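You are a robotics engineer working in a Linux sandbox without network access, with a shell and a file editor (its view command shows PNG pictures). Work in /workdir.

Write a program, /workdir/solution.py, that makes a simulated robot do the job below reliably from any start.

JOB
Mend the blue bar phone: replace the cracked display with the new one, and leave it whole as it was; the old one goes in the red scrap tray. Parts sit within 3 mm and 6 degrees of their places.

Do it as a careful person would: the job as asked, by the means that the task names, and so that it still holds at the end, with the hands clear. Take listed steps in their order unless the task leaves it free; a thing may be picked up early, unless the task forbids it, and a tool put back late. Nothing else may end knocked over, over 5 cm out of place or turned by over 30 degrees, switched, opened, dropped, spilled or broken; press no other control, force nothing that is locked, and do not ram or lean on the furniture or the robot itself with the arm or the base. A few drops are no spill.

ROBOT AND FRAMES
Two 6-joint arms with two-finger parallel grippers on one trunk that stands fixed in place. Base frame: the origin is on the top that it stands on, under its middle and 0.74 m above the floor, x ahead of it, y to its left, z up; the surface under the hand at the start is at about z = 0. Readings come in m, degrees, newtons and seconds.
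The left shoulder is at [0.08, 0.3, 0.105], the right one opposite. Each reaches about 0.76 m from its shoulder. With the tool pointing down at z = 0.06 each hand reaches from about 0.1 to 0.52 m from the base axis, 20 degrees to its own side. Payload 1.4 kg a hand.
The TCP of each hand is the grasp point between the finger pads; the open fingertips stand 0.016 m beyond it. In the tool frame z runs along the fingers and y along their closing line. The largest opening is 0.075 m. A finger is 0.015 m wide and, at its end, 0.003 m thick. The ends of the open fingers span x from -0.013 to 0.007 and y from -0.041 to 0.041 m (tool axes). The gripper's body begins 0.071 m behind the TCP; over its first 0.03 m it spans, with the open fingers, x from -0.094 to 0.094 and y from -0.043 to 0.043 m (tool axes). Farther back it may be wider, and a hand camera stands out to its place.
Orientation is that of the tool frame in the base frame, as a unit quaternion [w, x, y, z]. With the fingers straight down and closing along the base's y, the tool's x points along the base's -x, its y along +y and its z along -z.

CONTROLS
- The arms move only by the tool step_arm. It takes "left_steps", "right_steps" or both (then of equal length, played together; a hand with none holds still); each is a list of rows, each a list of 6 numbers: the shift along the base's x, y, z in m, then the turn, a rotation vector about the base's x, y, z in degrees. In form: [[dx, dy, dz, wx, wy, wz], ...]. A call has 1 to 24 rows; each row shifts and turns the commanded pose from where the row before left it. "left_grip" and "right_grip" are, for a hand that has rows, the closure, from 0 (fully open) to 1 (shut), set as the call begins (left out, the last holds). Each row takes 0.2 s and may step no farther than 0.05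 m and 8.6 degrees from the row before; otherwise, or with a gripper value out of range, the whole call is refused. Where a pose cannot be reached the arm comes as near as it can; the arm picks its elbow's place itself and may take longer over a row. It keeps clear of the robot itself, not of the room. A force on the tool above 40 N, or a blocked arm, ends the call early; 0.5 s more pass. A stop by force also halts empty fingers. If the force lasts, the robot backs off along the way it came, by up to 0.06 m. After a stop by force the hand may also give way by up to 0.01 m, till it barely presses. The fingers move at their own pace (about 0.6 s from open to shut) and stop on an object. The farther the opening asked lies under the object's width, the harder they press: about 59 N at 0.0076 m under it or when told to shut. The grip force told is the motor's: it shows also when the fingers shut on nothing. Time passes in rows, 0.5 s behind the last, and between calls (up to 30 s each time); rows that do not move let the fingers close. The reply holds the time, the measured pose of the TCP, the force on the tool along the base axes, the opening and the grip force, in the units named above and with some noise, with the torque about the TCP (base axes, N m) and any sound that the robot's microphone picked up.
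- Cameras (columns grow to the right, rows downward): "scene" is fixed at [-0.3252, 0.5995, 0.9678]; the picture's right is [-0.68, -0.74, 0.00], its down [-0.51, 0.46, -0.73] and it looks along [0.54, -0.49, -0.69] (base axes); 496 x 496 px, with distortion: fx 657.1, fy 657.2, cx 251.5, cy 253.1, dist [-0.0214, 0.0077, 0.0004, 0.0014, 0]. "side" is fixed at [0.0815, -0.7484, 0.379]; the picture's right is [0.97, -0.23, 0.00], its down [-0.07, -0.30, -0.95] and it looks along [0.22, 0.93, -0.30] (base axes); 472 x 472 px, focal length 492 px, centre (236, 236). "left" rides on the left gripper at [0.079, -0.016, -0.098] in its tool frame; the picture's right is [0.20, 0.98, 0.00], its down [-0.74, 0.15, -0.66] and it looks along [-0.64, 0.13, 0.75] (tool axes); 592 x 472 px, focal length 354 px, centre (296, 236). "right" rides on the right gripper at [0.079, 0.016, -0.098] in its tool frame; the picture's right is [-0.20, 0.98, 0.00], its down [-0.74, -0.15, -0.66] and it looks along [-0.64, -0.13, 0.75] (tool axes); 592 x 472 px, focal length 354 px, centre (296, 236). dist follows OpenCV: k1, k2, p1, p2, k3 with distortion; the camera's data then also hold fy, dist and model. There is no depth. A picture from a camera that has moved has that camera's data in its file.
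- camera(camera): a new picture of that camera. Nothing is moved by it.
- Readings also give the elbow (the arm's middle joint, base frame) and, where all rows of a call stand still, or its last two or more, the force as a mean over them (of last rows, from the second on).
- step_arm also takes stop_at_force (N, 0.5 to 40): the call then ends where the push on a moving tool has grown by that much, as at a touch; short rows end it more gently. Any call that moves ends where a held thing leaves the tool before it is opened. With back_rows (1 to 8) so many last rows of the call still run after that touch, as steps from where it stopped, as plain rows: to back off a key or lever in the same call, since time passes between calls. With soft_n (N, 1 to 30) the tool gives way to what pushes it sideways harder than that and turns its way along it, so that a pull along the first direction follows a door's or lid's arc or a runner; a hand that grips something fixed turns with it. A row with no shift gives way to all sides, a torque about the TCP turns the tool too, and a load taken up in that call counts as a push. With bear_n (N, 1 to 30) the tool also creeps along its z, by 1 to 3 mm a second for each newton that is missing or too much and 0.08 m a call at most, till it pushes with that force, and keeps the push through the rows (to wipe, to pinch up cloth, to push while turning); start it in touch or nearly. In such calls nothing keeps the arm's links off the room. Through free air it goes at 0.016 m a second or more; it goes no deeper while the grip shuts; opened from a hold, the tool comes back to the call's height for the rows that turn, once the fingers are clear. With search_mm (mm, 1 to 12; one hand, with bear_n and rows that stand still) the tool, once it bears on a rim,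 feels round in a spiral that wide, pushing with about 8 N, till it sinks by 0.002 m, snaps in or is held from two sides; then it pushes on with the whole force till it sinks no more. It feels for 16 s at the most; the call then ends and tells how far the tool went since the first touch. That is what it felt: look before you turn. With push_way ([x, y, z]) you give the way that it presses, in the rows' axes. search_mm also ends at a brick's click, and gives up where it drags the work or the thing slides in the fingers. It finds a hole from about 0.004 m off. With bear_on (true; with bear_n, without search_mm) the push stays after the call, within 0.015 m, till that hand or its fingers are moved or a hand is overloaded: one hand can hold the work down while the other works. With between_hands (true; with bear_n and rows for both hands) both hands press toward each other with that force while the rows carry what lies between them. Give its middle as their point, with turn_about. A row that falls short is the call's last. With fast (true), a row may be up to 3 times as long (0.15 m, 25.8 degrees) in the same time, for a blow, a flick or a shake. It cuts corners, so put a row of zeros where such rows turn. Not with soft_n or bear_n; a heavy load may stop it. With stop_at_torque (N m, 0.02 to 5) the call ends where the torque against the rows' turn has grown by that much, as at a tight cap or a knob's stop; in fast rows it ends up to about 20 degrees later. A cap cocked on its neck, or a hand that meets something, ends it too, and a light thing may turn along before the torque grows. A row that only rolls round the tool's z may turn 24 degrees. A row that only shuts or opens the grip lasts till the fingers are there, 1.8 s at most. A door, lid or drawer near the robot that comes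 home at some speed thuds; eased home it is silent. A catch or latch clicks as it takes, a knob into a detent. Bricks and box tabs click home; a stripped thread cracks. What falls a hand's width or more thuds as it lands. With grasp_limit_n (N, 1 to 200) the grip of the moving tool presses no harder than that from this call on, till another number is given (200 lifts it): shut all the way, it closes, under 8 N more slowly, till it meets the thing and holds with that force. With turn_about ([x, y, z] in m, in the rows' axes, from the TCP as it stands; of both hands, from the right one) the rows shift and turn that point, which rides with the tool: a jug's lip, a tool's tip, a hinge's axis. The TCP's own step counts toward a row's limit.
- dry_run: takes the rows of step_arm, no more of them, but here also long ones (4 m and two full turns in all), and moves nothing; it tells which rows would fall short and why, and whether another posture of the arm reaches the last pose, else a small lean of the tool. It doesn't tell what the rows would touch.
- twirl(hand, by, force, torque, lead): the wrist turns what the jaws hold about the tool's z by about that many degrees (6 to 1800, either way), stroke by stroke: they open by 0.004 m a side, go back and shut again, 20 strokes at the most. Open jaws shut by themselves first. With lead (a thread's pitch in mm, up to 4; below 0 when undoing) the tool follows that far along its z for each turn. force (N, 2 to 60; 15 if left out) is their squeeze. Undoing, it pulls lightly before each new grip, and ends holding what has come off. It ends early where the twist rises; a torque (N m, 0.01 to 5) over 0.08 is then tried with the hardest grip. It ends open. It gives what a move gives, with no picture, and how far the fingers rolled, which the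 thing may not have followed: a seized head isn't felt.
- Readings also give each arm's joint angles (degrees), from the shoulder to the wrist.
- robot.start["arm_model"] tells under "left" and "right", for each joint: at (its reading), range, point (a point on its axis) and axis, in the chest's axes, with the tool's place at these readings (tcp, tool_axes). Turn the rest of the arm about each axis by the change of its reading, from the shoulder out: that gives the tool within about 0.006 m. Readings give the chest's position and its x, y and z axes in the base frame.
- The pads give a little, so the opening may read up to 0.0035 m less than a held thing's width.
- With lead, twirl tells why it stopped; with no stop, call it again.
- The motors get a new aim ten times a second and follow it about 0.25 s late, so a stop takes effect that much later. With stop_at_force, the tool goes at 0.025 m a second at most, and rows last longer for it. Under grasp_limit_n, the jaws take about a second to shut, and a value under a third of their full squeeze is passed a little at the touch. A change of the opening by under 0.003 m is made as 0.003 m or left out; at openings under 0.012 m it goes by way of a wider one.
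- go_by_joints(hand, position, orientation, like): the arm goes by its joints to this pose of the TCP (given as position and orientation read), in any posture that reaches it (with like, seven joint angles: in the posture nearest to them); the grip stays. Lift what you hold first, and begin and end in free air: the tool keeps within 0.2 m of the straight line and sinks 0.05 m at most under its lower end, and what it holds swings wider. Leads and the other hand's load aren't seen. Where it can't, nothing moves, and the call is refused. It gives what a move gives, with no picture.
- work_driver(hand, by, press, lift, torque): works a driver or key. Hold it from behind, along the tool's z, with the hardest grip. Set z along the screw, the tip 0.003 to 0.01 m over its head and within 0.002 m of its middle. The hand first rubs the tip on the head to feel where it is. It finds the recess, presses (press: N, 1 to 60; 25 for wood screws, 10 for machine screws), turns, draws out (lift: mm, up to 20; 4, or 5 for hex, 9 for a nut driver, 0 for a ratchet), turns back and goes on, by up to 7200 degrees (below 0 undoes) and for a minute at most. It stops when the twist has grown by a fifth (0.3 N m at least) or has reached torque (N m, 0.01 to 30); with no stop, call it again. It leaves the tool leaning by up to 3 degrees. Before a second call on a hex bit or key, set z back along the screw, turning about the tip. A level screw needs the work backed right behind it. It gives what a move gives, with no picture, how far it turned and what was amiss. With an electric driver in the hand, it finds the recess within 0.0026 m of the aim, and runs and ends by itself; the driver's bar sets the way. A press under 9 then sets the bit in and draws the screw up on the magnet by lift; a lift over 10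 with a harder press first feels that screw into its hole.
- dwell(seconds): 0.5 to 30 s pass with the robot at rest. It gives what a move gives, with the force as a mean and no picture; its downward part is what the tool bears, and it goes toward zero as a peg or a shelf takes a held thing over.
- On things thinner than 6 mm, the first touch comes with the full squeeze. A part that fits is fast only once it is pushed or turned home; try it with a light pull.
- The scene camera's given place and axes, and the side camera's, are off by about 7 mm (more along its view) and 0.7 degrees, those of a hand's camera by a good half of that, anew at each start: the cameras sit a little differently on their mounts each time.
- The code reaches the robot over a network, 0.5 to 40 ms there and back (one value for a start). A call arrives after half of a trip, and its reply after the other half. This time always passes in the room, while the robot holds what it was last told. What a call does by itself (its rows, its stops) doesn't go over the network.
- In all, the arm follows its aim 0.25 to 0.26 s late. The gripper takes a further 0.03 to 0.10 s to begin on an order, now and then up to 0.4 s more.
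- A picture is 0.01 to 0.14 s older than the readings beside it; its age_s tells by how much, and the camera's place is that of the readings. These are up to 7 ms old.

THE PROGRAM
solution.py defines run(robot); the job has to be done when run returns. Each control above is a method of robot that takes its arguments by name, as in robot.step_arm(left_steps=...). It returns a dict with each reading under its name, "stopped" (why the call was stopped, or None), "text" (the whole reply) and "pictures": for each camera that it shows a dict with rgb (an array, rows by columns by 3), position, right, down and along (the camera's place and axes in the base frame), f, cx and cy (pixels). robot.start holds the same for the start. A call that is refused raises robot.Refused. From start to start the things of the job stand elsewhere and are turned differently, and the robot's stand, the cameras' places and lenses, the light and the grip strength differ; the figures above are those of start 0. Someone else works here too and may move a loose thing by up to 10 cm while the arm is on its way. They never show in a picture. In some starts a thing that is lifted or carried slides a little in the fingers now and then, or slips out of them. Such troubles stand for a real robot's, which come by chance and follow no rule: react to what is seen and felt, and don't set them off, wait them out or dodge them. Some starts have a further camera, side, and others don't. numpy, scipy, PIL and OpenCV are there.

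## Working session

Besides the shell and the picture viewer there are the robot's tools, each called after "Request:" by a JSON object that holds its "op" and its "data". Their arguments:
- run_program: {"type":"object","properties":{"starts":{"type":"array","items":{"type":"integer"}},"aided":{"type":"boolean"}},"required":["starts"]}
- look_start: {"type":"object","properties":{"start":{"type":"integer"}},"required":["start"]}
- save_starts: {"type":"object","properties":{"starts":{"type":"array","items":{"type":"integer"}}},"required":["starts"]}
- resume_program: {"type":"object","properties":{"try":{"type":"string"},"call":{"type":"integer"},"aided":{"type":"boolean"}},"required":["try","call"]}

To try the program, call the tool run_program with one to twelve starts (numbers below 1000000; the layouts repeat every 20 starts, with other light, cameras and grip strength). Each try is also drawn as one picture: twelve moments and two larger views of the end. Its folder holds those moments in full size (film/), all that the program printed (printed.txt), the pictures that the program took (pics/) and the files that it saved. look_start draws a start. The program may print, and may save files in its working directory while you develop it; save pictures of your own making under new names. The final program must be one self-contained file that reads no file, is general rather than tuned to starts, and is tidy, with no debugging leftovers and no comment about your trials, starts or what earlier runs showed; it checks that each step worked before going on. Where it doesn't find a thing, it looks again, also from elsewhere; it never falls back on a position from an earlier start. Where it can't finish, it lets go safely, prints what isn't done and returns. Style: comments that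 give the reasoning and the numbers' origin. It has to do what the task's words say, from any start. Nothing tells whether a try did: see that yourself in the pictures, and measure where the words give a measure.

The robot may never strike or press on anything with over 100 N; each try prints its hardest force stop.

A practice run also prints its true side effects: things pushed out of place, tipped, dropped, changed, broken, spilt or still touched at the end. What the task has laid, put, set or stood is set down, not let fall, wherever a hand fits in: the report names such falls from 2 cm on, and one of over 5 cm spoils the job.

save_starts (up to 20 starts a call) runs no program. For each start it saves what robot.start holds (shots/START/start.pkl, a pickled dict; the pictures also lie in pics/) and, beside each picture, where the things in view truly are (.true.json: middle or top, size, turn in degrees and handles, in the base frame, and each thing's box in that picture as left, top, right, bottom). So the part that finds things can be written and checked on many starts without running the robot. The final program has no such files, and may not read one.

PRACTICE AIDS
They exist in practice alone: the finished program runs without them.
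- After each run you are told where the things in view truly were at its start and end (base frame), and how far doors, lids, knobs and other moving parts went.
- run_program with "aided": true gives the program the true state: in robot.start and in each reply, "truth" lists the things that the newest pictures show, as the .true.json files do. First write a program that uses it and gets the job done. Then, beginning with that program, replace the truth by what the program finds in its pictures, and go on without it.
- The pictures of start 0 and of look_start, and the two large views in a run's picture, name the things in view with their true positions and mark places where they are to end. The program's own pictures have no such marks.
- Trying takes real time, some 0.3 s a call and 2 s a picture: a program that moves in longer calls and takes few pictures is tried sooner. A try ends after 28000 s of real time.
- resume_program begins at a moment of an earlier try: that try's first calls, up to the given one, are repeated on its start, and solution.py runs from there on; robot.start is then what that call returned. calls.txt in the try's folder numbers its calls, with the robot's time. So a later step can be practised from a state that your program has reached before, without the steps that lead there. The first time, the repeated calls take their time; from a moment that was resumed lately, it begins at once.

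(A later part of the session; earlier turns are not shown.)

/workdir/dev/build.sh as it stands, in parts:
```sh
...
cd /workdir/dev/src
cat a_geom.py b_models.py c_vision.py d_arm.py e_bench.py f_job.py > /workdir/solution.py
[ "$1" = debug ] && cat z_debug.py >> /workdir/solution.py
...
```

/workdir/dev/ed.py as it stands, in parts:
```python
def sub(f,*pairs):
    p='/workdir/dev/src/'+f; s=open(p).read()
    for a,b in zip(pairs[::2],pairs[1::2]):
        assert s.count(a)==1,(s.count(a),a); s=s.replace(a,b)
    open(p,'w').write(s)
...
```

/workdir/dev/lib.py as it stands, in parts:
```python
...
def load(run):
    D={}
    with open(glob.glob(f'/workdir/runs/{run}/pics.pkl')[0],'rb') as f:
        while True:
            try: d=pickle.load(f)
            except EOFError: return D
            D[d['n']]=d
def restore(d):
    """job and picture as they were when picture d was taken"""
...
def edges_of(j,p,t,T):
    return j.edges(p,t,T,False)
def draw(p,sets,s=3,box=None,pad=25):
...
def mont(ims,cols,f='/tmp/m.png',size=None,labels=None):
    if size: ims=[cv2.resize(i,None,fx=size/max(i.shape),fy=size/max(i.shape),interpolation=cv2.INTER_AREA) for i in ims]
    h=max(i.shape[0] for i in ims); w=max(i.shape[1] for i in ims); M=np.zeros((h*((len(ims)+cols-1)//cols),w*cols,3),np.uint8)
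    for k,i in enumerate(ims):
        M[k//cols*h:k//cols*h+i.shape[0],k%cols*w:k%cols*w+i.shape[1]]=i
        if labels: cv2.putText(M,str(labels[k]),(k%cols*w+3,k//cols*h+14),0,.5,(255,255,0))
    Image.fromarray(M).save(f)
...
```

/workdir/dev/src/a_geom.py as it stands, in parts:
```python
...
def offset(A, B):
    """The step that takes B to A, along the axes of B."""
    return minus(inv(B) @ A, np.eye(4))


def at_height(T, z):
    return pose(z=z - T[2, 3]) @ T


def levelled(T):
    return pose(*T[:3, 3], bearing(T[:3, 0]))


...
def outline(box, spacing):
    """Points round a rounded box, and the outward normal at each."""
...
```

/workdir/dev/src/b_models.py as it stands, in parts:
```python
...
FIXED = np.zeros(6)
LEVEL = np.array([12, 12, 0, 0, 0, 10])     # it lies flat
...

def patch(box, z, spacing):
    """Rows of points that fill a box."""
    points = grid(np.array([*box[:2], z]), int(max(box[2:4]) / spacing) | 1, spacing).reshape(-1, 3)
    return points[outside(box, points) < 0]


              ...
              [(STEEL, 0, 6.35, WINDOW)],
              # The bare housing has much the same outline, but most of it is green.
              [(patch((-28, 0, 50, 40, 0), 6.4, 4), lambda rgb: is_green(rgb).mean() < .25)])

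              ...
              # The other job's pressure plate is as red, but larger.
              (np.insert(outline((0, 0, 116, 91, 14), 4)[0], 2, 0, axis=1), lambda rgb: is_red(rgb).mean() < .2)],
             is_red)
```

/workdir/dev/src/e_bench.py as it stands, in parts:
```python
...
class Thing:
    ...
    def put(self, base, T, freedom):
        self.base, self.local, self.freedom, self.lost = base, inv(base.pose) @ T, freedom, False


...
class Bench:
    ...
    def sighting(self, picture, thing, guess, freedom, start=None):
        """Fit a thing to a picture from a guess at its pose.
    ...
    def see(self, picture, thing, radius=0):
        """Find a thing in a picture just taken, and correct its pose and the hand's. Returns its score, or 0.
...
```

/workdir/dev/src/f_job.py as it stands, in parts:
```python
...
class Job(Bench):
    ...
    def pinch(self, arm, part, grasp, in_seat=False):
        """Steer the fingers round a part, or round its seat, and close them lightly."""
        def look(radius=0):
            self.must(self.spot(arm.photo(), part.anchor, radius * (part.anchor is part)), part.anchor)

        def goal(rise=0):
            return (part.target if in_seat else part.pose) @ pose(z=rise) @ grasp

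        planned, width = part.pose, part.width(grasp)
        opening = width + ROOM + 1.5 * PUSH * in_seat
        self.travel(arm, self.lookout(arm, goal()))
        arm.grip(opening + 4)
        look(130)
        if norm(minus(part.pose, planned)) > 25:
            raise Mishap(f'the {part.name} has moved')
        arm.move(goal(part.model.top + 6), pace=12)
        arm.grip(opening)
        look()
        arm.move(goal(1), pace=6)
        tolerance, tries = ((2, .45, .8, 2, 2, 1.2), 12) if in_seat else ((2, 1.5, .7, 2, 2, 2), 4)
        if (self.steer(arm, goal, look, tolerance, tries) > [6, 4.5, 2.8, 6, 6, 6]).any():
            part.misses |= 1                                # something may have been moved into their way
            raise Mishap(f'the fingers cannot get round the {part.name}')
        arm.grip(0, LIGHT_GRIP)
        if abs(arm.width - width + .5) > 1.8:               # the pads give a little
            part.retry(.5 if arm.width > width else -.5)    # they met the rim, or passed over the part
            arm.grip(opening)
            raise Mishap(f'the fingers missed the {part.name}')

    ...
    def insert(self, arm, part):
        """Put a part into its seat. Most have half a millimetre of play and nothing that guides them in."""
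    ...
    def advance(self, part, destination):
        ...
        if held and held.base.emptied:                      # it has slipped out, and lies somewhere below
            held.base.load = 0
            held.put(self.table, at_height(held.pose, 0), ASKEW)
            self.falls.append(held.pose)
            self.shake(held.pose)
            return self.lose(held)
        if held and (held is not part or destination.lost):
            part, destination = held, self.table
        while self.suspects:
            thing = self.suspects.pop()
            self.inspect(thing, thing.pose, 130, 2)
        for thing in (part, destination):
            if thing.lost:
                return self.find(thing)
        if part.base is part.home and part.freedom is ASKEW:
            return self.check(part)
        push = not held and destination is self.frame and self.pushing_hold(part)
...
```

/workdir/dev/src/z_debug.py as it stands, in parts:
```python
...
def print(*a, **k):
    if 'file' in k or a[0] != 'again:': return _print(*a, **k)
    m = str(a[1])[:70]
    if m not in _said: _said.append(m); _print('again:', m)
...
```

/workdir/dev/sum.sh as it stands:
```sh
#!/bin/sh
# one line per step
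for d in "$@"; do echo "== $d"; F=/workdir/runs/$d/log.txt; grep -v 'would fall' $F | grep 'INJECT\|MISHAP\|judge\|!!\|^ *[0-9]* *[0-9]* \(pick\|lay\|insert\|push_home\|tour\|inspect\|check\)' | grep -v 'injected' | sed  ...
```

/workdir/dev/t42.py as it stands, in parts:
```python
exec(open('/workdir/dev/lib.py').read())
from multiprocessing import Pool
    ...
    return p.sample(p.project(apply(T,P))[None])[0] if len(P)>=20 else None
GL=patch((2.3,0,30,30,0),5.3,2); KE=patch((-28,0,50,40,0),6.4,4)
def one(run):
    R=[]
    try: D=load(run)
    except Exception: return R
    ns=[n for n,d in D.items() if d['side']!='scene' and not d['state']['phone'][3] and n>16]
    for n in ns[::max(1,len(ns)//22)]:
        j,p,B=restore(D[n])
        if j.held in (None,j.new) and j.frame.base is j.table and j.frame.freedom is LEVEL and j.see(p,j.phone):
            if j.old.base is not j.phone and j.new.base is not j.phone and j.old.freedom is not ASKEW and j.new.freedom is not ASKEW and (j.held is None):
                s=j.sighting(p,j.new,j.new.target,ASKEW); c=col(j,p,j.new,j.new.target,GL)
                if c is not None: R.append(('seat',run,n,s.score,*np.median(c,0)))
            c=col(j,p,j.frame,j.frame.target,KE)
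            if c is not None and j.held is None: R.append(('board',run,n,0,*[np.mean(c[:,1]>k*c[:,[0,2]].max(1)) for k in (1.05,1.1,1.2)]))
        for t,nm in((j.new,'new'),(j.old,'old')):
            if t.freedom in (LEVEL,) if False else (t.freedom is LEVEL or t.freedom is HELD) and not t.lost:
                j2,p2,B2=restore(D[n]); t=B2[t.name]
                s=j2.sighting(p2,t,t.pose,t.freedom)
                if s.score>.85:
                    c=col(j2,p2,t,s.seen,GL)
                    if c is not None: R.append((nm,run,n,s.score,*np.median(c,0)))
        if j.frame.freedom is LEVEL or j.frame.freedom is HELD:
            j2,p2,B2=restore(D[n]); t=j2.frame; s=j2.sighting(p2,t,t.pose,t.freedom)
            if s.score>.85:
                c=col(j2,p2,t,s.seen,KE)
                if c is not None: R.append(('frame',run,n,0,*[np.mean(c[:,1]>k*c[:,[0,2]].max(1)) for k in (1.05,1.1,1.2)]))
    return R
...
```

```bash
cd /workdir/dev; python3 - <<'E'
exec(open('/workdir/dev/ed.py').read())
sub('f_job.py','''            part.misses |= 1                                # something may have been moved into their way
''','','        while self.suspects:','        while self.suspects and not held:')
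sub('b_models.py','''def patch(box, z, spacing):''','''def ring(box, z):
    return np.insert(outline(box, 4)[0], 2, z, axis=1)


def patch(box, z, spacing):''','(np.insert(outline((0, 0, 116, 91, 14), 4)[0], 2, 0, axis=1),','(ring((0, 0, 116, 91, 14), 0),',
'patch((-28, 0, 50, 40, 0), 6.4, 4)','ring((0, 0, 114, 47, 4), 6.35)','but most of it is green','but it is green')
E
sed -i 's/KE=patch((-28,0,50,40,0),6.4,4)/KE=ring((0,0,114,47,4),6.35)/; s/c=col(j,p,j.frame,j.frame.target,KE)/c=col(j,p,j.frame,j.frame.target@pose(z=-6.3),KE)/' t42.py; python3 t42.py | tail -8;  export PYTHONHASHSEED=0; python3 t41.py src new | grep -v '026_start22\|040_start47' | grep BAD
```

```text
board 130 19
[[0.61 0.7  0.91 0.97 1.   1.   1.  ]
 [0.09 0.68 0.79 0.95 0.98 1.   1.  ]
 [0.   0.   0.32 0.81 0.95 0.97 1.  ]]
frame 82 21
[[0.   0.   0.   0.   0.   0.02 0.08]
 [0.   0.   0.   0.   0.   0.   0.  ]
 [0.   0.   0.   0.   0.   0.   0.  ]]
BAD 039_start45 30 frame view True 0.9716981132075472 0.97 [-15.4 -40.8  14.2] tilt 12/18 yaw -3  2.9s
BAD 039_start46 29 frame view True 0.7880434782608695 0.79 [-23.   14.1   2.6] tilt 19/11 yaw -6  2.9s
BAD 040_start50 67 new dis view True 0.9122807017543859 0.91 [ 52.4 -81.7  19.3] tilt 4/0 yaw 1  2.3s
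BAD 041_start51 35 cracked view True 0.8823529411764706 0.88 [-19.4 -12.2  -0.8] tilt 18/20 yaw 4  2.9s
BAD 041_start54 36 cracked view True 0.907563025210084 0.91 [-16.7   7.1  -0.7] tilt 12/14 yaw -1  2.6s
```

```bash
cd /workdir/dev; sed -i 's/is_green(rgb).mean() < .25/is_green(rgb).mean() < .4/' src/b_models.py; ./build.sh debug
```

```text
1695 /workdir/solution.py
```

Request:
{"op": "run_program", "data": {"starts": [47,50,51,52,53], "aided": true}}

```text
start 47: the program ran to its end; ended at 754 s after 556 calls; force stops 0; side effects: none; picture: runs/042_start47/film.png
truly, at the start (base frame, m): new display middle [0.257, 0.337, 0.003], turned -13.0 degrees; call key strip middle [0.25, 0.12, 0.026], turned -90.0 degrees; number keypad middle [0.22, 0.12, 0.026], turned -90.0 degrees; rear housing middle [0.256, 0.12, 0.014], turned -90.0 degrees; steel inner frame middle [0.256, 0.12, 0.02], turned -90.0 degrees; blue front cover middle [0.256, 0.12, 0.023], turned -90.0 degrees; cracked display middle [0.28, 0.12, 0.019], turned -90.0 degrees; scrap tray top [0.077, 0.494, 0.004], turned -85.0 degrees; bar phone leaflet middle [0.495, 0.365, 0.133], turned -88.0 degrees; screen press leaflet middle [0.519, -0.295, 0.133], turned -90.0 degrees; red pressure plate middle [0.351, -0.32, 0.017], turned 0.0 degrees; gold phone body middle [0.196, -0.28, 0.004], turned -90.0 degrees; new white screen middle [0.196, -0.37, 0.015], turned -90.0 degrees; screen rest middle [0.196, -0.37, 0.007], turned -90.0 degrees; red scrap tray middle [0.077, 0.494, 0.01], turned -85.0 degrees
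truly, at the end (base frame, m): new display middle [0.28, 0.12, 0.019], turned -91.0 degrees; earpiece middle [0.308, 0.121, 0.025], turned -90.0 degrees; call key strip middle [0.251, 0.12, 0.026], turned -90.0 degrees; number keypad middle [0.22, 0.12, 0.026], turned -90.0 degrees; rear housing middle [0.256, 0.12, 0.014], turned -90.0 degrees; steel inner frame middle [0.256, 0.12, 0.02], turned -90.0 degrees; blue front cover middle [0.256, 0.12, 0.023], turned -90.0 degrees; cracked display middle [0.077, 0.496, 0.007], turned -25.0 degrees; scrap tray top [0.077, 0.494, 0.004], turned -84.0 degrees; new white screen middle [0.196, -0.37, 0.015], turned -90.0 degrees; screen rest middle [0.196, -0.37, 0.007], turned -90.0 degrees; gold phone body middle [0.196, -0.28, 0.004], turned -90.0 degrees; red scrap tray middle [0.077, 0.494, 0.01], turned -84.0 degrees; red pressure plate middle [0.351, -0.32, 0.017], turned 0.0 degrees; bar phone leaflet middle [0.495, 0.365, 0.133], turned -88.0 degrees; screen press leaflet middle [0.519, -0.295, 0.133], turned -90.0 degrees
again: the left arm: injected: the held thing left the tool
again: the left arm: stopped in row 19 (left hand): the held thing left the t
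again: the new display has moved
done
calls 556 pics 115 clock 754 cpu 77 real 1058

start 50: the program ran to its end; ended at 2194 s after 1515 calls; force stops 0; side effects: none; picture: runs/042_start50/film.png
truly, at the start (base frame, m): new display middle [0.232, 0.112, 0.003], turned 120.0 degrees; call key strip middle [0.25, -0.08, 0.026], turned -90.0 degrees; number keypad middle [0.22, -0.08, 0.026], turned -90.0 degrees; rear housing middle [0.256, -0.08, 0.014], turned -90.0 degrees; steel inner frame middle [0.256, -0.08, 0.02], turned -90.0 degrees; blue front cover middle [0.256, -0.08, 0.023], turned -90.0 degrees; cracked display middle [0.28, -0.08, 0.019], turned -90.0 degrees; scrap tray top [0.273, 0.243, 0.004], turned -92.0 degrees; bar phone leaflet middle [0.482, 0.157, 0.133], turned -100.0 degrees; red scrap tray middle [0.273, 0.243, 0.01], turned -92.0 degrees; screen press leaflet middle [0.519, -0.495, 0.133], turned -90.0 degrees; red pressure plate middle [0.351, -0.52, 0.017], turned 0.0 degrees; gold phone body middle [0.196, -0.48, 0.004], turned -90.0 degrees; new white screen middle [0.196, -0.57, 0.015], turned -90.0 degrees; screen rest middle [0.196, -0.57, 0.007], turned -90.0 degrees
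truly, at the end (base frame, m): new display middle [0.28, -0.079, 0.019], turned -90.0 degrees; earpiece middle [0.308, -0.079, 0.025], turned -90.0 degrees; call key strip middle [0.25, -0.08, 0.026], turned -90.0 degrees; number keypad middle [0.22, -0.08, 0.026], turned -90.0 degrees; rear housing middle [0.256, -0.08, 0.014], turned -90.0 degrees; steel inner frame middle [0.256, -0.08, 0.02], turned -90.0 degrees; blue front cover middle [0.256, -0.08, 0.023], turned -90.0 degrees; cracked display middle [0.275, 0.245, 0.007], turned -2.0 degrees; scrap tray top [0.273, 0.243, 0.004], turned -92.0 degrees; gold phone body middle [0.196, -0.48, 0.004], turned -90.0 degrees; red scrap tray middle [0.273, 0.243, 0.01], turned -92.0 degrees; new white screen middle [0.196, -0.57, 0.015], turned -90.0 degrees; screen rest middle [0.196, -0.57, 0.007], turned -90.0 degrees; red pressure plate middle [0.351, -0.52, 0.017], turned 0.0 degrees; screen press leaflet middle [0.519, -0.495, 0.133], turned -90.0 degrees; bar phone leaflet middle [0.482, 0.157, 0.133], turned -100.0 degrees
again: the right arm: stopped in row 4 (right hand): the held thing left the 
again: the frame is not where it was
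again: the call key strip is not where it was
again: the call key strip has moved
again: something is in the way of the call key strip
again: the left arm: injected: the held thing left the tool
again: the right arm: injected: the held thing left the tool
stopped: too many steps went wrong
not done: 
calls 1515 pics 234 clock 2194 cpu 281 real 2577

start 51: the program ran to its end; ended at 792 s after 640 calls; force stops 0; side effects: none; picture: runs/042_start51/film.png
truly, at the start (base frame, m): new display middle [0.429, 0.086, 0.003], turned -145.0 degrees; call key strip middle [0.35, -0.13, 0.026], turned -90.0 degrees; number keypad middle [0.32, -0.13, 0.026], turned -90.0 degrees; rear housing middle [0.356, -0.13, 0.014], turned -90.0 degrees; steel inner frame middle [0.356, -0.13, 0.02], turned -90.0 degrees; blue front cover middle [0.356, -0.13, 0.023], turned -90.0 degrees; cracked display middle [0.38, -0.13, 0.019], turned -90.0 degrees; scrap tray top [0.317, 0.128, 0.004], turned -76.0 degrees; red scrap tray middle [0.317, 0.128, 0.01], turned -76.0 degrees; gold phone body middle [0.296, -0.53, 0.004], turned -90.0 degrees; red pressure plate middle [0.451, -0.57, 0.017], turned 0.0 degrees; bar phone leaflet middle [0.588, 0.037, 0.133], turned -88.0 degrees; screen press leaflet middle [0.619, -0.545, 0.133], turned -90.0 degrees; new white screen middle [0.296, -0.62, 0.015], turned -90.0 degrees; screen rest middle [0.296, -0.62, 0.007], turned -90.0 degrees
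truly, at the end (base frame, m): new display middle [0.38, -0.13, 0.019], turned -90.0 degrees; call key strip middle [0.35, -0.13, 0.026], turned -90.0 degrees; number keypad middle [0.32, -0.13, 0.026], turned -90.0 degrees; rear housing middle [0.356, -0.13, 0.014], turned -90.0 degrees; steel inner frame middle [0.356, -0.13, 0.02], turned -90.0 degrees; blue front cover middle [0.356, -0.13, 0.023], turned -90.0 degrees; cracked display middle [0.318, 0.127, 0.007], turned -46.0 degrees; scrap tray top [0.317, 0.128, 0.004], turned -76.0 degrees; gold phone body middle [0.296, -0.53, 0.004], turned -90.0 degrees; new white screen middle [0.296, -0.62, 0.015], turned -90.0 degrees; screen rest middle [0.296, -0.62, 0.007], turned -90.0 degrees; red scrap tray middle [0.317, 0.128, 0.01], turned -76.0 degrees; red pressure plate middle [0.451, -0.57, 0.017], turned 0.0 degrees
again: the right arm: injected: the held thing left the tool
done
calls 640 pics 117 clock 792 cpu 83 real 1105

start 52: the program ran to its end; ended at 703 s after 487 calls; force stops 0; side effects: none; picture: runs/042_start52/film.png
truly, at the start (base frame, m): new display middle [0.127, -0.015, 0.003], turned -168.0 degrees; call key strip middle [0.35, -0.08, 0.026], turned -90.0 degrees; number keypad middle [0.32, -0.08, 0.026], turned -90.0 degrees; rear housing middle [0.356, -0.08, 0.014], turned -90.0 degrees; steel inner frame middle [0.356, -0.08, 0.02], turned -90.0 degrees; blue front cover middle [0.356, -0.08, 0.023], turned -90.0 degrees; cracked display middle [0.38, -0.08, 0.019], turned -90.0 degrees; scrap tray top [0.271, 0.056, 0.004], turned 148.0 degrees; bar phone leaflet middle [0.566, 0.181, 0.133], turned -93.0 degrees; gold phone body middle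 [0.296, -0.48, 0.004], turned -90.0 degrees; red pressure plate middle [0.451, -0.52, 0.017], turned 0.0 degrees; red scrap tray middle [0.271, 0.056, 0.01], turned 148.0 degrees; screen press leaflet middle [0.619, -0.495, 0.133], turned -90.0 degrees; new white screen middle [0.296, -0.57, 0.015], turned -90.0 degrees; screen rest middle [0.296, -0.57, 0.007], turned -90.0 degrees
truly, at the end (base frame, m): new display middle [0.381, -0.08, 0.019], turned -90.0 degrees; earpiece middle [0.408, -0.08, 0.025], turned -91.0 degrees; call key strip middle [0.35, -0.08, 0.026], turned -90.0 degrees; number keypad middle [0.32, -0.08, 0.026], turned -90.0 degrees; rear housing middle [0.356, -0.08, 0.014], turned -90.0 degrees; steel inner frame middle [0.356, -0.08, 0.02], turned -90.0 degrees; blue front cover middle [0.356, -0.08, 0.023], turned -90.0 degrees; cracked display middle [0.273, 0.057, 0.007], turned -62.0 degrees; scrap tray top [0.271, 0.056, 0.004], turned 148.0 degrees; gold phone body middle [0.296, -0.48, 0.004], turned -90.0 degrees; new white screen middle [0.296, -0.57, 0.015], turned -90.0 degrees; screen rest middle [0.296, -0.57, 0.007], turned -90.0 degrees; red pressure plate middle [0.451, -0.52, 0.017], turned 0.0 degrees; red scrap tray middle [0.271, 0.056, 0.01], turned 148.0 degrees; bar phone leaflet middle [0.566, 0.181, 0.133], turned -93.0 degrees; screen press leaflet middle [0.619, -0.495, 0.133], turned -90.0 degrees
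again: the fingers missed the cracked display
again: the right arm: injected: the held thing left the tool
again: the left arm: injected: the held thing left the tool
done
calls 487 pics 94 clock 703 cpu 69 real 956

start 53: the program ran to its end; ended at 764 s after 799 calls; force stops 0; side effects: none; picture: runs/042_start53/film.png
truly, at the start (base frame, m): new display middle [0.303, -0.039, 0.003], turned -69.0 degrees; call key strip middle [0.3, -0.13, 0.026], turned -90.0 degrees; number keypad middle [0.27, -0.13, 0.026], turned -90.0 degrees; rear housing middle [0.306, -0.13, 0.014], turned -90.0 degrees; steel inner frame middle [0.306, -0.13, 0.02], turned -90.0 degrees; blue front cover middle [0.306, -0.13, 0.023], turned -90.0 degrees; cracked display middle [0.33, -0.13, 0.019], turned -90.0 degrees; scrap tray top [0.163, 0.239, 0.004], turned -87.0 degrees; bar phone leaflet middle [0.526, -0.099, 0.133], turned -94.0 degrees; red scrap tray middle [0.163, 0.239, 0.01], turned -87.0 degrees; red pressure plate middle [0.401, -0.57, 0.017], turned 0.0 degrees; screen press leaflet middle [0.569, -0.545, 0.133], turned -90.0 degrees; gold phone body middle [0.246, -0.53, 0.004], turned -90.0 degrees; new white screen middle [0.246, -0.62, 0.015], turned -90.0 degrees; screen rest middle [0.246, -0.62, 0.007], turned -90.0 degrees
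truly, at the end (base frame, m): new display middle [0.33, -0.13, 0.019], turned -90.0 degrees; earpiece middle [0.358, -0.131, 0.025], turned -90.0 degrees; call key strip middle [0.3, -0.13, 0.026], turned -90.0 degrees; number keypad middle [0.27, -0.13, 0.026], turned -90.0 degrees; rear housing middle [0.306, -0.13, 0.014], turned -90.0 degrees; steel inner frame middle [0.306, -0.13, 0.02], turned -90.0 degrees; blue front cover middle [0.306, -0.13, 0.023], turned -90.0 degrees; cracked display middle [0.163, 0.229, 0.007], turned 153.0 degrees; scrap tray top [0.164, 0.239, 0.004], turned -87.0 degrees; gold phone body middle [0.246, -0.53, 0.004], turned -90.0 degrees; red scrap tray middle [0.164, 0.239, 0.01], turned -87.0 degrees; new white screen middle [0.246, -0.62, 0.015], turned -90.0 degrees; screen rest middle [0.246, -0.62, 0.007], turned -90.0 degrees; red pressure plate middle [0.401, -0.57, 0.017], turned 0.0 degrees; screen press leaflet middle [0.569, -0.545, 0.133], turned -90.0 degrees; bar phone leaflet middle [0.526, -0.099, 0.133], turned -94.0 degrees
again: the right arm: injected: the held thing left the tool
again: the left arm: stopped in row 7 (left hand): the held thing left the to
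done
calls 799 pics 111 clock 764 cpu 75 real 1093
```

```bash
cd /workdir/dev; ./sum.sh 042_start50 | cut -c1-120 | head -120; grep 'would fall' /workdir/runs/042_start53/log.txt | cut -c1-330 | awk 'NR%12==1' | head -8
```

```text
 130   182    would fall right hand would fall short: row 13, 14, 15, 16 (row 13: the arm would meet the other arm; short by 0.045 m and 0.0 degrees; no clear posture reaches the last pose from here; it does with the tool turned by [10.0, 11.0, 4.0] degrees about the base axes) 16
 145   182    would fall right hand would fall short: row 13, 14, 15, 16 (row 13: the arm would meet the other arm; short by 0.028 m and 0.0 degrees; no clear posture reaches the last pose from here; it does with the tool turned by [-1.0, 14.0, 5.0] degrees about the base axes) 16
 157   182    would fall left hand would fall short: row 14 (row 14: the arm would meet the robot's body; short by 0.011 m and 0.0 degrees; another posture of the arm reaches the last pose) 15
 180   182    would fall left hand would fall short: row 11, 12, 13, 14 (row 11: the arm would meet the other arm; short by 0.028 m and 1.0 degrees; no clear posture reaches the last pose from here; it does with the tool turned by [-10.0, -11.0, -4.0] degrees about the base axes) 14
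 194   182    would fall right hand would fall short: row 12, 13, 14, 15 (row 12: the arm would meet the other arm; short by 0.019 m and 0.0 degrees; no clear posture reaches the last pose from here; it does with the tool turned by [6.0, 13.0, 5.0] degrees about the base axes) 15
 207   182    would fall left hand would fall short: row 11, 12, 13, 14 (row 11: the arm would meet the robot's body; short by 0.056 m and 6.0 degrees; no clear posture reaches the last pose from here; it does with the tool turned by [-1.0, 29.0, -5.0] degrees about the base axes) 14
 221   182    would fall left hand would fall short: row 11, 12, 13, 14 (row 11: the arm would meet the robot's body; short by 0.056 m and 6.0 degrees; no clear posture reaches the last pose from here; it does with the tool turned by [-1.0, 29.0, -5.0] degrees about the base axes) 14
 257   211    would fall left hand would fall short: row 12, 13, 14 (row 12: the arm would meet the robot's body; short by 0.007 m and 0.0 degrees; no clear posture reaches the last pose from here; it does with the tool turned by [-1.0, 15.0, -3.0] degrees about the base axes) 14bash: ./sum.sh: Permission denied
```

```bash
cd /workdir/dev; chmod +x *.sh; ./sum.sh 042_start50 | cut -c1-100 | head -75; ./sum.sh 042_start53 | cut -c1-100 | head -30; grep 'plan' ../runs/042_start53/log.txt | cut -c1-140
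```

```text
== 042_start50
94 pick right frame (-8 0 18.3 y0 t0.0)
107 !! stopped in row 4 (right hand): the held thing left the tool; the commanded pose is now the me
107 MISHAP the right arm: stopped in row 4 (right hand): the held thing left the tool; the commanded
107 inspect frame (258 -82 0.0 y-2 t0.1) 140.0 3.0
123 pick right frame (-8 0 18.3 y0 t0.0)
138 lay right frame table (265 20 0.0 y-2 t0.0)
151 check keypad
155 judge keypad frame [1.0 2.0 0.0] tilt 1 z006
155 check strip
158 judge strip table [0.0 0.0 0.0] tilt 0 z006
158 check earpiece
165 judge earpiece frame [-0.1 1.0 0.0] tilt 0 z006
168 pick left strip (3 0 19.1 y0 t10.0)
204 insert left strip
213 MISHAP the frame is not where it was
214 lay left strip table (262 14 0.0 y-1 t0.0)
224 inspect frame (274 17 0.0 y-1 t0.0) 140.0 3.0
312 inspect frame (272 15 0.0 y-1 t0.0) 130.0 2.0
315 inspect new display (234 117 0.0 y-152 t0.0) 130.0 2.0
318 inspect strip (268 16 0.0 y-0 t0.0) 140.0 3.0
331 pick left strip (-0 0 18.5 y0 t0.0)
351 MISHAP the strip is not where it was
351 inspect strip (255 21 13.3 y-7 t0.0) 140.0 3.0
365 pick left strip (-3 0 19.1 y0 t10.0)
372 MISHAP the strip has moved
374 pick left strip (-0 0 18.5 y0 t0.0)
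380 MISHAP the strip is not where it was
380 inspect strip (259 27 13.0 y-3 t0.0) 140.0 3.0
387 pick left strip (-0 0 18.5 y0 t0.0)
397 MISHAP the strip is not where it was
397 inspect strip (260 28 13.4 y-6 t0.0) 140.0 3.0
422 pick right strip (-3 0 19.1 y0 t10.0)
425 MISHAP the strip has moved
425 inspect frame (259 12 0.0 y-1 t0.0) 130.0 2.0
429 inspect new display (243 116 0.0 y-152 t0.0) 130.0 2.0
435 inspect strip (250 10 6.8 y-2 t0.0) 140.0 3.0
445 pick right strip (-0 0 18.5 y0 t0.0)
452 MISHAP the strip is not where it was
452 inspect strip (260 19 6.8 y-2 t0.0) 140.0 3.0
553 inspect frame (268 15 0.0 y-1 t0.0) 130.0 2.0
556 inspect new display (243 124 0.0 y-153 t0.0) 130.0 2.0
562 inspect strip (261 21 0.0 y-2 t0.0) 140.0 3.0
579 pick left strip (0 0 19.1 y0 t10.0)
586 MISHAP the strip has moved
593 pick left strip (-5 0 19.2 y0 t20.0)
599 MISHAP the strip is not where it was
599 inspect strip (258 26 13.4 y-1 t0.0) 140.0 3.0
612 pick left strip (-3 0 19.1 y-180 t10.0)
636 MISHAP the strip is not where it was
636 inspect strip (269 21 17.4 y-9 t13.5) 140.0 3.0
649 pick left strip (-0 0 18.5 y0 t0.0)
656 MISHAP the strip has moved
656 inspect frame (274 33 0.0 y-2 t0.0) 130.0 2.0
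663 inspect new display (241 123 0.0 y-153 t0.0) 130.0 2.0
666 inspect strip (263 33 9.9 y-2 t26.8) 140.0 3.0
702 pick left strip (-3 0 18.5 y0 t0.0)
705 MISHAP the strip has moved
708 pick left strip (-0 0 18.5 y0 t0.0)
711 MISHAP the strip has moved
711 inspect frame (273 44 0.0 y-2 t0.0) 130.0 2.0
715 inspect new display (235 111 0.0 y-153 t0.0) 130.0 2.0
719 inspect strip (260 43 12.2 y1 t28.0) 140.0 3.0
736 pick right strip (0 -0 18.5 y-180 t0.0)
751 insert right strip
755 MISHAP the frame is not where it was
756 lay right strip table (160 -1 0.0 y-64 t0.0)
761 MISHAP something is in the way of the strip
762 lay right strip table (187 83 0.0 y-94 t0.0)
775 inspect frame (261 17 0.0 y-4 t0.0) 140.0 3.0
781 pick left strip (-0 0 18.5 y0 t0.0)
806 insert left strip
888 check strip
893 judge strip frame [0.1 4.2 1.0] tilt 2 z006
901 judge strip frame [0.1 4.2 1.0] tilt 2 z006
== 042_start53
83 pick right frame (-8 0 18.3 y0 t0.0)
104 !! None ['heard: pop']
106 lay right frame table (286 -229 0.0 y1 t0.0)
225 pick right cracked display (-0 0 19.0 y0 t0.0)
262 lay right cracked display table (187 -82 0.0 y61 t0.0)
263 INJECT drop at row 9 of 17
265 inspect cracked display (215 -109 0.0 y33 t0.3) 140.0 3.0
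271 check keypad
279 judge keypad frame [0.0 0.0 0.0] tilt 0 z006
352 pick left cracked display (3 0 19.6 y0 t10.0)
383 lay left cracked display tray (159 227 4.0 y-87 t0.0)
386 !! stopped in row 7 (left hand): the held thing left the tool; the commanded pose is now the mea
386 MISHAP the left arm: stopped in row 7 (left hand): the held thing left the tool; the commanded p
386 inspect cracked display (215 181 0.0 y-70 t0.1) 140.0 3.0
429 pick right cracked display (5 -0 19.7 y-180 t20.0)
469 lay right cracked display tray (158 237 4.0 y-117 t0.0)
484 pick right new display (-0 0 19.0 y0 t0.0)
526 insert right new display
527 INJECT drop at row 5 of 11
529 inspect new display (298 -98 0.0 y10 t0.6) 140.0 3.0
540 pick right new display (-3 0 19.6 y0 t10.0)
565 insert right new display
587 check strip
592 judge strip frame [0.0 -1.0 0.0] tilt 0 z006
592 check new display
595 judge new display phone [0.0 0.0 0.0] tilt 0 z016
597 pick right frame (-8 0 18.3 y0 t0.0)
613 insert right frame
614 INJECT drop at row 9 of 23
  49   103    plan right grasp(-0 0 20.5 y0 t0.0) -> table (235 11 0.0 y31 t0.0) spare 7
  67   126    plan right grasp(0 -0 20.2 y0 t0.4) -> table (235 11 0.0 y31 t0.0) spare 7
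  83   143    plan right grasp(-8 0 18.3 y0 t0.0) -> table (286 -229 0.0 y1 t0.0) spare 7
 106   166    plan right grasp(-8 0 17.9 y0 t0.2) -> table (286 -229 0.0 y1 t0.0) spare 7
 157   182    plan NONE 7
 225   182    plan right grasp(-0 0 19.0 y0 t0.0) -> table (214 74 0.0 y31 t0.0) spare 3
 262   211    plan right grasp(-0 0 18.3 y-0 t0.2) -> table (187 -82 0.0 y61 t0.0) spare 7
 333   258    plan NONE 7
 352   258    plan left grasp(3 0 19.6 y0 t10.0) -> tray (159 227 4.0 y-87 t0.0) spare 3
 383   305    plan left grasp(3 0 18.9 y0 t10.3) -> tray (159 227 4.0 y-87 t0.0) spare 7
 429   324    plan right grasp(5 -0 19.7 y-180 t20.0) -> tray (158 237 4.0 y-87 t0.0) spare 7
 469   371    plan right grasp(7 -0 17.5 y-180 t20.0) -> tray (158 237 4.0 y-117 t0.0) spare 7
 484   387    plan right grasp(-0 0 19.0 y0 t0.0) -> phone (329 -128 16.3 y1 t0.0) spare 7
 526   426    plan right grasp(-3 -0 16.9 y-0 t0.7) -> phone (329 -128 16.3 y1 t0.0) spare 7
 540   456    plan right grasp(-3 0 19.6 y0 t10.0) -> phone (329 -128 16.3 y1 t0.0) spare 7
 565   496    plan right grasp(-4 -0 17.7 y-0 t9.9) -> phone (329 -128 16.3 y1 t0.0) spare 7
 597   528    plan right grasp(-8 0 18.3 y0 t0.0) -> phone (305 -128 16.3 y1 t0.0) spare 7
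 613   550    plan right grasp(-8 0 19.0 y-1 t0.2) -> phone (305 -128 16.3 y1 t0.0) spare 7
 623   565    plan right grasp(-8 0 18.3 y0 t0.0) -> table (265 -262 0.0 y3 t0.0) spare 7
 658   603    plan right grasp(-6 0 19.3 y0 t0.6) -> table (265 -262 0.0 y3 t0.0) spare 7
 688   635    plan right grasp(-8 0 18.3 y0 t0.0) -> phone (305 -128 16.3 y1 t0.0) spare 7
 704   658    plan right grasp(-7 0 17.9 y-0 t0.3) -> phone (305 -128 16.3 y1 t0.0) spare 7
 736   693    plan right grasp(-0 0 20.5 y0 t0.0) -> phone (305 -128 16.1 y1 t0.0) spare 7
 767   721    plan right grasp(2 0 21.1 y-0 t0.4) -> phone (305 -128 16.1 y1 t0.0) spare 7
```

```bash
cd /workdir/runs; F="grep -v reaches\|route.str\|would.fall\|nudge\|relax\|settle\|see.phone\|skim\|.lift"; $F 042_start50/log.txt | awk '$1>=138 && $1<=226' | cut -c1-170
```

```text
 138   261    plan right grasp(-8 0 18.0 y-0 t0.3) -> table (265 20 0.0 y-2 t0.0) spare 7
 138   261 lay  right frame table (265 20 0.0 y-2 t0.0)
 140   265    #34 see frame ok 1.00/0.00/1 in hand [8.1 -0.1 -18.1 0.2 0.0 0.1]
 146   270    touch_down lag 6.3 f [0.2 0.4 2.4] miss [0.0 0.0 2.3 0.2 0.2 0.1]
 148   273    grip [59.3] -> 59.3 at (257 20 20.6 y-2 t0.2)
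 151   275    #35 see frame ok 1.00/0.38/2 (269 17 0.0 y-2 t0.0) derr [1.0 -0.3 -2.2 -0.4 -0.4 0.1] true(264 17 0 y0 t0)
 151   275 check  keypad
 154   282    grip [75.0] -> 75.0 at (227 53 55.5 y100 t0.2)
 155   282    #36 see frame ok 1.00/0.24/2 (260 17 0.0 y-2 t0.0) derr [-0.4 -0.5 -2.7 -0.5 0.3 0.0] true(264 17 0 y0 t0)
 155   282    misfit keypad [1.01 0.00] [0.77 0.94 0.00 0.00 0.00 0.20] TRUE rel [1.0 2.0 0.0] tilt 1 z [0.006, 0.014]
 155   282    confirm #36 keypad True score 0.90
 155   282    judge keypad frame TRUE rel [1.0 2.0 0.0] tilt 1 z [0.006, 0.014]
 155   282 check  call key strip
 158   284    #37 see frame ok 0.76/0.68/25 (266 28 0.0 y-1 t0.0) derr [3.2 5.1 3.2 4.4 -2.2 -0.0] true(264 17 0 y0 t0)
 158   284    confirm #37 call key strip False score 0.73
 158   284    #37 see frame NO 0.63/0.30/25 (266 28 0.0 y-1 t0.0) derr [0.0 0.0 0.0 0.0 0.0 0.0] true(264 17 0 y0 t0)
 158   284    #37 see call ke ok 0.96/0.00/1 (260 26 6.5 y-2 t4.7) derr [-0.1 -0.1 -0.3 -0.1 0.1 0.0] true(258 17 6 y0 t0)
 158   284    #37 see frame ok 0.69/0.35/25 (265 28 0.0 y-1 t0.0) derr [-0.4 0.3 -0.4 0.2 0.2 -0.0] true(264 17 0 y0 t0)
 158   284    #37 see call ke ok 0.96/0.00/1 (260 26 6.8 y-2 t4.2) derr [-0.0 -0.0 -0.0 -0.0 0.0 -0.0] true(258 17 6 y0 t0)
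 158   284    misfit call ke [1.98 0.31] [0.45 -1.84 0.31 0.00 0.00 -1.04] TRUE rel [0.0 0.0 0.0] tilt 0 z [0.006, 0.013]
 158   284    judge call key strip table TRUE rel [0.0 0.0 0.0] tilt 0 z [0.006, 0.013]
 158   284 check  earpiece
 159   284 park  right
 165   308    #38 see frame ok 0.78/0.77/25 (276 18 0.0 y-1 t0.0) derr [-1.6 4.1 0.7 3.0 1.7 0.3] true(264 17 0 y0 t0)
 165   308    misfit earpiec [0.65 0.00] [0.41 0.62 0.00 0.00 0.00 -0.50] TRUE rel [-0.1 1.0 0.0] tilt 0 z [0.006, 0.011]
 165   308    confirm #38 earpiece True score 1.00
 165   308    judge earpiece frame TRUE rel [-0.1 1.0 0.0] tilt 0 z [0.006, 0.011]
 168   308    plan left grasp(3 0 19.1 y0 t10.0) -> frame (270 18 6.5 y-1 t0.0) spare 7
 168   308 pick  left call key strip (3 0 19.1 y0 t10.0)
 171   318    grip [55.8] -> 56.0 at (254 51 81.7 y-3 t9.7)
 172   318    #39 see frame ok 0.79/0.75/25 (278 31 0.0 y-2 t0.0) derr [1.5 4.5 2.6 2.8 -0.9 -0.1] true(264 17 0 y0 t0)
 172   318    #39 see call ke ok 0.96/0.65/50 (272 30 5.0 y-2 t1.9) derr [0.0 -0.0 0.1 -0.0 -0.0 0.0] true(258 17 6 y0 t0)
 172   318    #39 see frame ok 0.80/0.62/25 (278 31 0.0 y-2 t0.0) derr [-0.2 0.1 0.1 0.0 0.1 -0.0] true(264 17 0 y0 t0)
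 172   318    #39 see call ke ok 0.90/0.88/25 (271 30 7.0 y-1 t4.5) derr [0.0 -0.0 0.0 -0.0 -0.0 -0.0] true(258 17 6 y0 t0)
 174   323    grip [51.8] -> 52.0 at (275 33 39.2 y-1 t9.7)
 175   323    #40 see frame ok 0.78/0.71/25 (278 36 0.0 y-2 t0.0) derr [0.3 5.8 -0.4 4.1 -0.1 -0.3] true(264 17 0 y0 t0)
 175   323    #40 see call ke ok 0.92/0.58/25 (271 34 6.8 y-4 t1.7) derr [0.0 0.0 0.2 0.0 -0.0 0.0] true(258 17 6 y0 t0)
 175   323    #40 see frame ok 0.77/0.63/25 (277 36 0.0 y-2 t0.0) derr [-0.3 0.4 0.1 0.2 0.2 -0.0] true(264 17 0 y0 t0)
 175   323    #40 see call ke ok 0.92/0.76/25 (271 35 6.8 y-4 t1.9) derr [0.0 0.0 0.0 0.0 -0.0 0.0] true(258 17 6 y0 t0)
 180   328    #41 see frame ok 0.68/0.61/25 (277 32 0.0 y-2 t0.0) derr [-0.2 -1.9 -0.4 -1.4 -0.0 0.1] true(264 17 0 y0 t0)
 180   328    #41 see call ke ok 0.93/0.61/25 (271 30 6.2 y-2 t6.0) derr [0.0 -0.0 0.2 -0.0 -0.0 -0.0] true(258 17 6 y0 t0)
 180   328    #41 see frame ok 0.71/0.58/25 (277 32 0.0 y-2 t0.0) derr [-0.2 0.2 -0.1 0.1 0.1 -0.0] true(264 17 0 y0 t0)
 180   328    #41 see call ke ok 0.74/0.47/25 (270 31 8.6 y0 t10.0) derr [0.0 -0.0 0.0 -0.0 -0.0 -0.0] true(258 17 6 y0 t0)
 190   337    #42 see frame ok 0.73/0.63/25 (276 25 0.0 y-2 t0.0) derr [0.0 -6.0 -0.2 -4.2 -0.2 0.3] true(264 17 0 y0 t0)
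 190   337    #42 see call ke ok 0.88/0.79/25 (269 22 9.2 y-4 t3.0) derr [0.0 0.0 0.2 0.0 -0.0 0.0] true(258 17 6 y0 t0)
 190   337    #42 see frame ok 0.72/0.53/25 (276 25 0.0 y-2 t0.0) derr [-0.2 -0.2 -0.1 -0.1 0.1 -0.0] true(264 17 0 y0 t0)
 190   337    #42 see call ke ok 0.96/0.00/1 (270 23 6.8 y-2 t0.9) derr [-0.0 0.0 0.0 0.0 0.0 -0.0] true(258 17 6 y0 t0)
 199   345    #43 see frame ok 0.75/0.65/25 (276 25 0.0 y-2 t0.0) derr [-0.3 0.8 -0.4 0.5 0.2 -0.0] true(264 17 0 y0 t0)
 199   345    #43 see call ke ok 0.93/0.58/25 (270 24 6.2 y-1 t2.5) derr [0.0 0.0 0.3 0.0 -0.0 0.0] true(258 17 6 y0 t0)
 199   345    #43 see frame ok 0.75/0.58/25 (276 26 0.0 y-2 t0.0) derr [0.1 0.0 -0.4 0.0 -0.0 0.0] true(264 17 0 y0 t0)
 199   345    #43 see call ke ok 0.86/0.55/25 (270 24 6.8 y-2 t1.4) derr [0.0 0.0 0.0 0.0 -0.0 0.0] true(258 17 6 y0 t0)
 199   345    steer [0.2 0.7 0.4 0.4 0.1 0.6]
 200   349    grip [0.0 15.0] -> 41.2 at (272 23 26.4 y-3 t10.1)
 201   350    grip [0.0 15.0] -> 41.2 at (272 23 26.4 y-3 t10.1)
 203   352    #44 see call ke ok 0.89/0.47/25 in hand [1.0 0.1 -19.7 -0.0 -10.1 0.2]
 204   352    plan left grasp(2 -0 19.6 y-0 t10.1) -> frame (270 26 6.5 y-2 t0.0) spare 7
 204   352 insert  left call key strip
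 206   353    #45 see frame ok 0.72/0.70/25 (276 25 0.0 y-3 t0.0) derr [-0.2 0.4 0.5 0.2 0.1 0.0] true(264 16 0 y0 t0)
 206   353    #45 see call ke ok 0.96/0.44/15 in hand [1.1 0.1 -19.7 -0.1 -10.1 0.8]
 208   355    #46 see frame ok 0.73/0.71/25 (274 17 0.0 y-1 t0.0) derr [-1.5 -6.5 1.3 -4.5 0.9 0.2] true(264 16 0 y0 t0)
 208   355    #46 see call ke ok 0.97/0.00/1 in hand [1.1 0.1 -19.7 -0.1 -10.1 1.0]
 213   359    #47 see frame NO 0.65/0.64/25 (274 17 0.0 y-1 t0.0) derr [0.0 0.0 0.0 0.0 0.0 0.0] true(264 16 0 y0 t0)
 213   359 MISHAP the frame is not where it was
 214   359    plan left grasp(2 -0 19.6 y-1 t10.1) -> table (262 14 0.0 y-1 t0.0) spare 7
 214   359 lay  left call key strip table (262 14 0.0 y-1 t0.0)
 216   361    #48 see call ke ok 0.96/0.00/1 in hand [1.0 0.1 -19.7 -0.1 -10.1 1.1]
 219   364    touch_down lag 6.7 f [2.4 -0.5 4.2] miss [0.6 0.0 8.7 -0.4 -0.1 0.0]
 221   366    grip [50.2] -> 50.2 at (266 16 28.7 y-2 t10.0)
 224   369    #49 see call ke ok 0.90/0.80/25 (268 16 0.0 y-0 t0.0) derr [1.9 -0.2 -7.4 -0.0 -1.2 -0.1] true(254 16 6 y0 t5)
 224   369 inspect  frame (274 17 0.0 y-1 t0.0) 140.0 3.0
```

```bash
cd /workdir/dev; python3 - <<E
exec(open('/workdir/dev/lib.py').read())
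ims=[]
D=load('042_start50')
for n in (35,36,37):
    j,p,B=restore(D[n])
    if n==35: j.frame.put(j.table,at_height(levelled(j.frame.pose),0),LEVEL)
    ok=j.see(p,j.frame); t=j.frame; sets=[(edges_of(j,p,t,t.pose),t.pose)]
    for t in j.pieces:
        s=j.sighting(p,t,t.target,LEVEL); print(n,ok,t.name,'%.2f'%s.score,offset(s.true,t.target))
        if t.freedom is not FIXED: sets.append((edges_of(j,p,t,s.seen),s.seen))
    ims.append(draw(p,sets,3,pad=20))
mont(ims,3,size=640)
E
grep '#3[2-3] \|#2[89] \|#3[01] ' ../runs/042_start50/log.txt | cut -c1-150
```

```text
35 1.0 keypad 1.00 [-0.   1.2  0.   0.   0.  -0.3]
35 1.0 call key strip 0.87 [ 0.  -0.5  0.   0.   0.   0.3]
35 1.0 earpiece 0.98 [ 0.4  0.9  0.   0.   0.  -1.5]
36 1.0 keypad 0.90 [0.8 0.9 0.  0.  0.  0.2]
36 1.0 call key strip 0.89 [ 0.7 -0.2  0.   0.   0.   0.3]
36 1.0 earpiece 0.88 [ 0.3  0.4  0.   0.   0.  -0.2]
37 0.7635782747603834 keypad 0.72 [ 0.   0.   0.   0.   0.  -0.1]
37 0.7635782747603834 call key strip 0.73 [ 0.5 -1.8  0.   0.   0.  -1.3]
37 0.7635782747603834 earpiece 0.38 [-0.2 -0.5  0.   0.   0.  -2.9]
 114   218    #28 see phone NO 0.53/0.49/25 (259 -80 0.0 y-2 t0.0) derr [0.0 0.0 0.0 0.0 0.0 0.0] true(256 -80 8 y0 t0)
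 114   218    #28 see frame ok 0.86/0.83/69 (268 -94 23.5 y-2 t4.3) derr [1.3 -0.4 -1.2 0.1 -0.1 0.2] true(256 -80 17 y0 t0)
 114   218    #28 see phone NO 0.53/0.44/25 (259 -80 0.0 y-2 t0.0) derr [0.0 0.0 0.0 0.0 0.0 0.0] true(256 -80 8 y0 t0)
 114   218    #28 see frame ok 0.86/0.72/25 (268 -94 23.5 y-2 t4.3) derr [-0.0 -0.0 -0.0 0.0 0.0 -0.0] true(256 -80 17 y0 t0)
 121   242    #29 see phone ok 0.82/0.44/25 (259 -80 0.0 y-2 t0.0) derr [-1.1 3.9 1.3 -0.2 -0.0 -0.0] true(256 -80 8 y0 t0)
 121   242    #29 see frame ok 0.98/0.37/2 (258 -81 18.4 y-2 t0.6) derr [0.0 -0.0 0.0 0.0 -0.0 -0.0] true(256 -80 17 y0 t0)
 121   242    #29 see phone ok 0.94/0.11/25 (259 -80 0.0 y-2 t0.0) derr [-0.0 0.0 0.0 -0.0 0.0 0.0] true(256 -80 8 y0 t0)
 121   242    #29 see frame ok 0.98/0.00/1 (258 -81 18.3 y-2 t0.6) derr [0.0 -0.0 0.0 -0.0 -0.0 -0.0] true(256 -80 17 y0 t0)
 126   249    #30 see phone ok 0.99/0.00/1 (259 -80 0.0 y-2 t0.0) derr [-0.3 -1.8 -0.3 0.6 0.1 0.1] true(256 -80 8 y0 t0)
 126   249    #30 see frame ok 1.00/0.00/1 (258 -81 18.0 y-2 t0.5) derr [-0.0 -0.0 0.0 -0.0 0.0 -0.0] true(256 -80 17 y0 t0)
 126   249    #30 see phone ok 0.99/0.00/1 (259 -80 0.0 y-2 t0.0) derr [0.0 0.0 -0.0 0.0 0.0 -0.0] true(256 -80 8 y0 t0)
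 126   249    #30 see frame ok 1.00/0.00/1 (258 -81 18.0 y-2 t0.5) derr [0.0 -0.0 0.0 -0.0 -0.0 -0.0] true(256 -80 17 y0 t0)
 129   252    #31 see phone ok 0.79/0.27/25 (259 -80 0.0 y-2 t0.0) derr [1.8 -2.2 -0.5 -0.2 0.1 -0.2] true(256 -80 8 y0 t0)
 129   252    #31 see frame ok 1.00/0.00/1 (259 -81 17.9 y-2 t0.4) derr [-0.0 -0.0 0.0 -0.0 0.0 -0.0] true(256 -80 17 y0 t0)
 129   252    #31 see phone ok 0.99/0.00/1 (259 -80 0.0 y-2 t0.0) derr [-0.0 0.0 -0.0 0.0 0.0 -0.0] true(256 -80 8 y0 t0)
 129   252    #31 see frame ok 1.00/0.00/1 (259 -81 17.9 y-2 t0.4) derr [0.0 -0.0 0.0 -0.0 -0.0 -0.0] true(256 -80 17 y0 t0)
 133   256    #32 see phone ok 0.98/0.00/1 (259 -80 0.0 y-2 t0.0) derr [0.3 -0.0 -0.3 -0.1 0.0 -0.1] true(256 -80 8 y0 t0)
 133   256    #32 see frame ok 0.99/0.00/1 (259 -80 17.8 y-2 t0.4) derr [0.0 -0.0 0.0 -0.0 -0.0 -0.0] true(256 -80 17 y0 t0)
 133   256    #32 see phone ok 0.98/0.00/1 (259 -80 0.0 y-2 t0.0) derr [-0.0 0.0 0.0 0.0 0.0 0.0] true(256 -80 8 y0 t0)
 133   256    #32 see frame ok 0.99/0.00/1 (259 -80 17.8 y-2 t0.4) derr [0.0 -0.0 0.0 -0.0 -0.0 -0.0] true(256 -80 17 y0 t0)
 137   261    #33 see frame ok 0.96/0.00/1 in hand [8.1 -0.1 -18.0 0.3 0.0 0.1]
```

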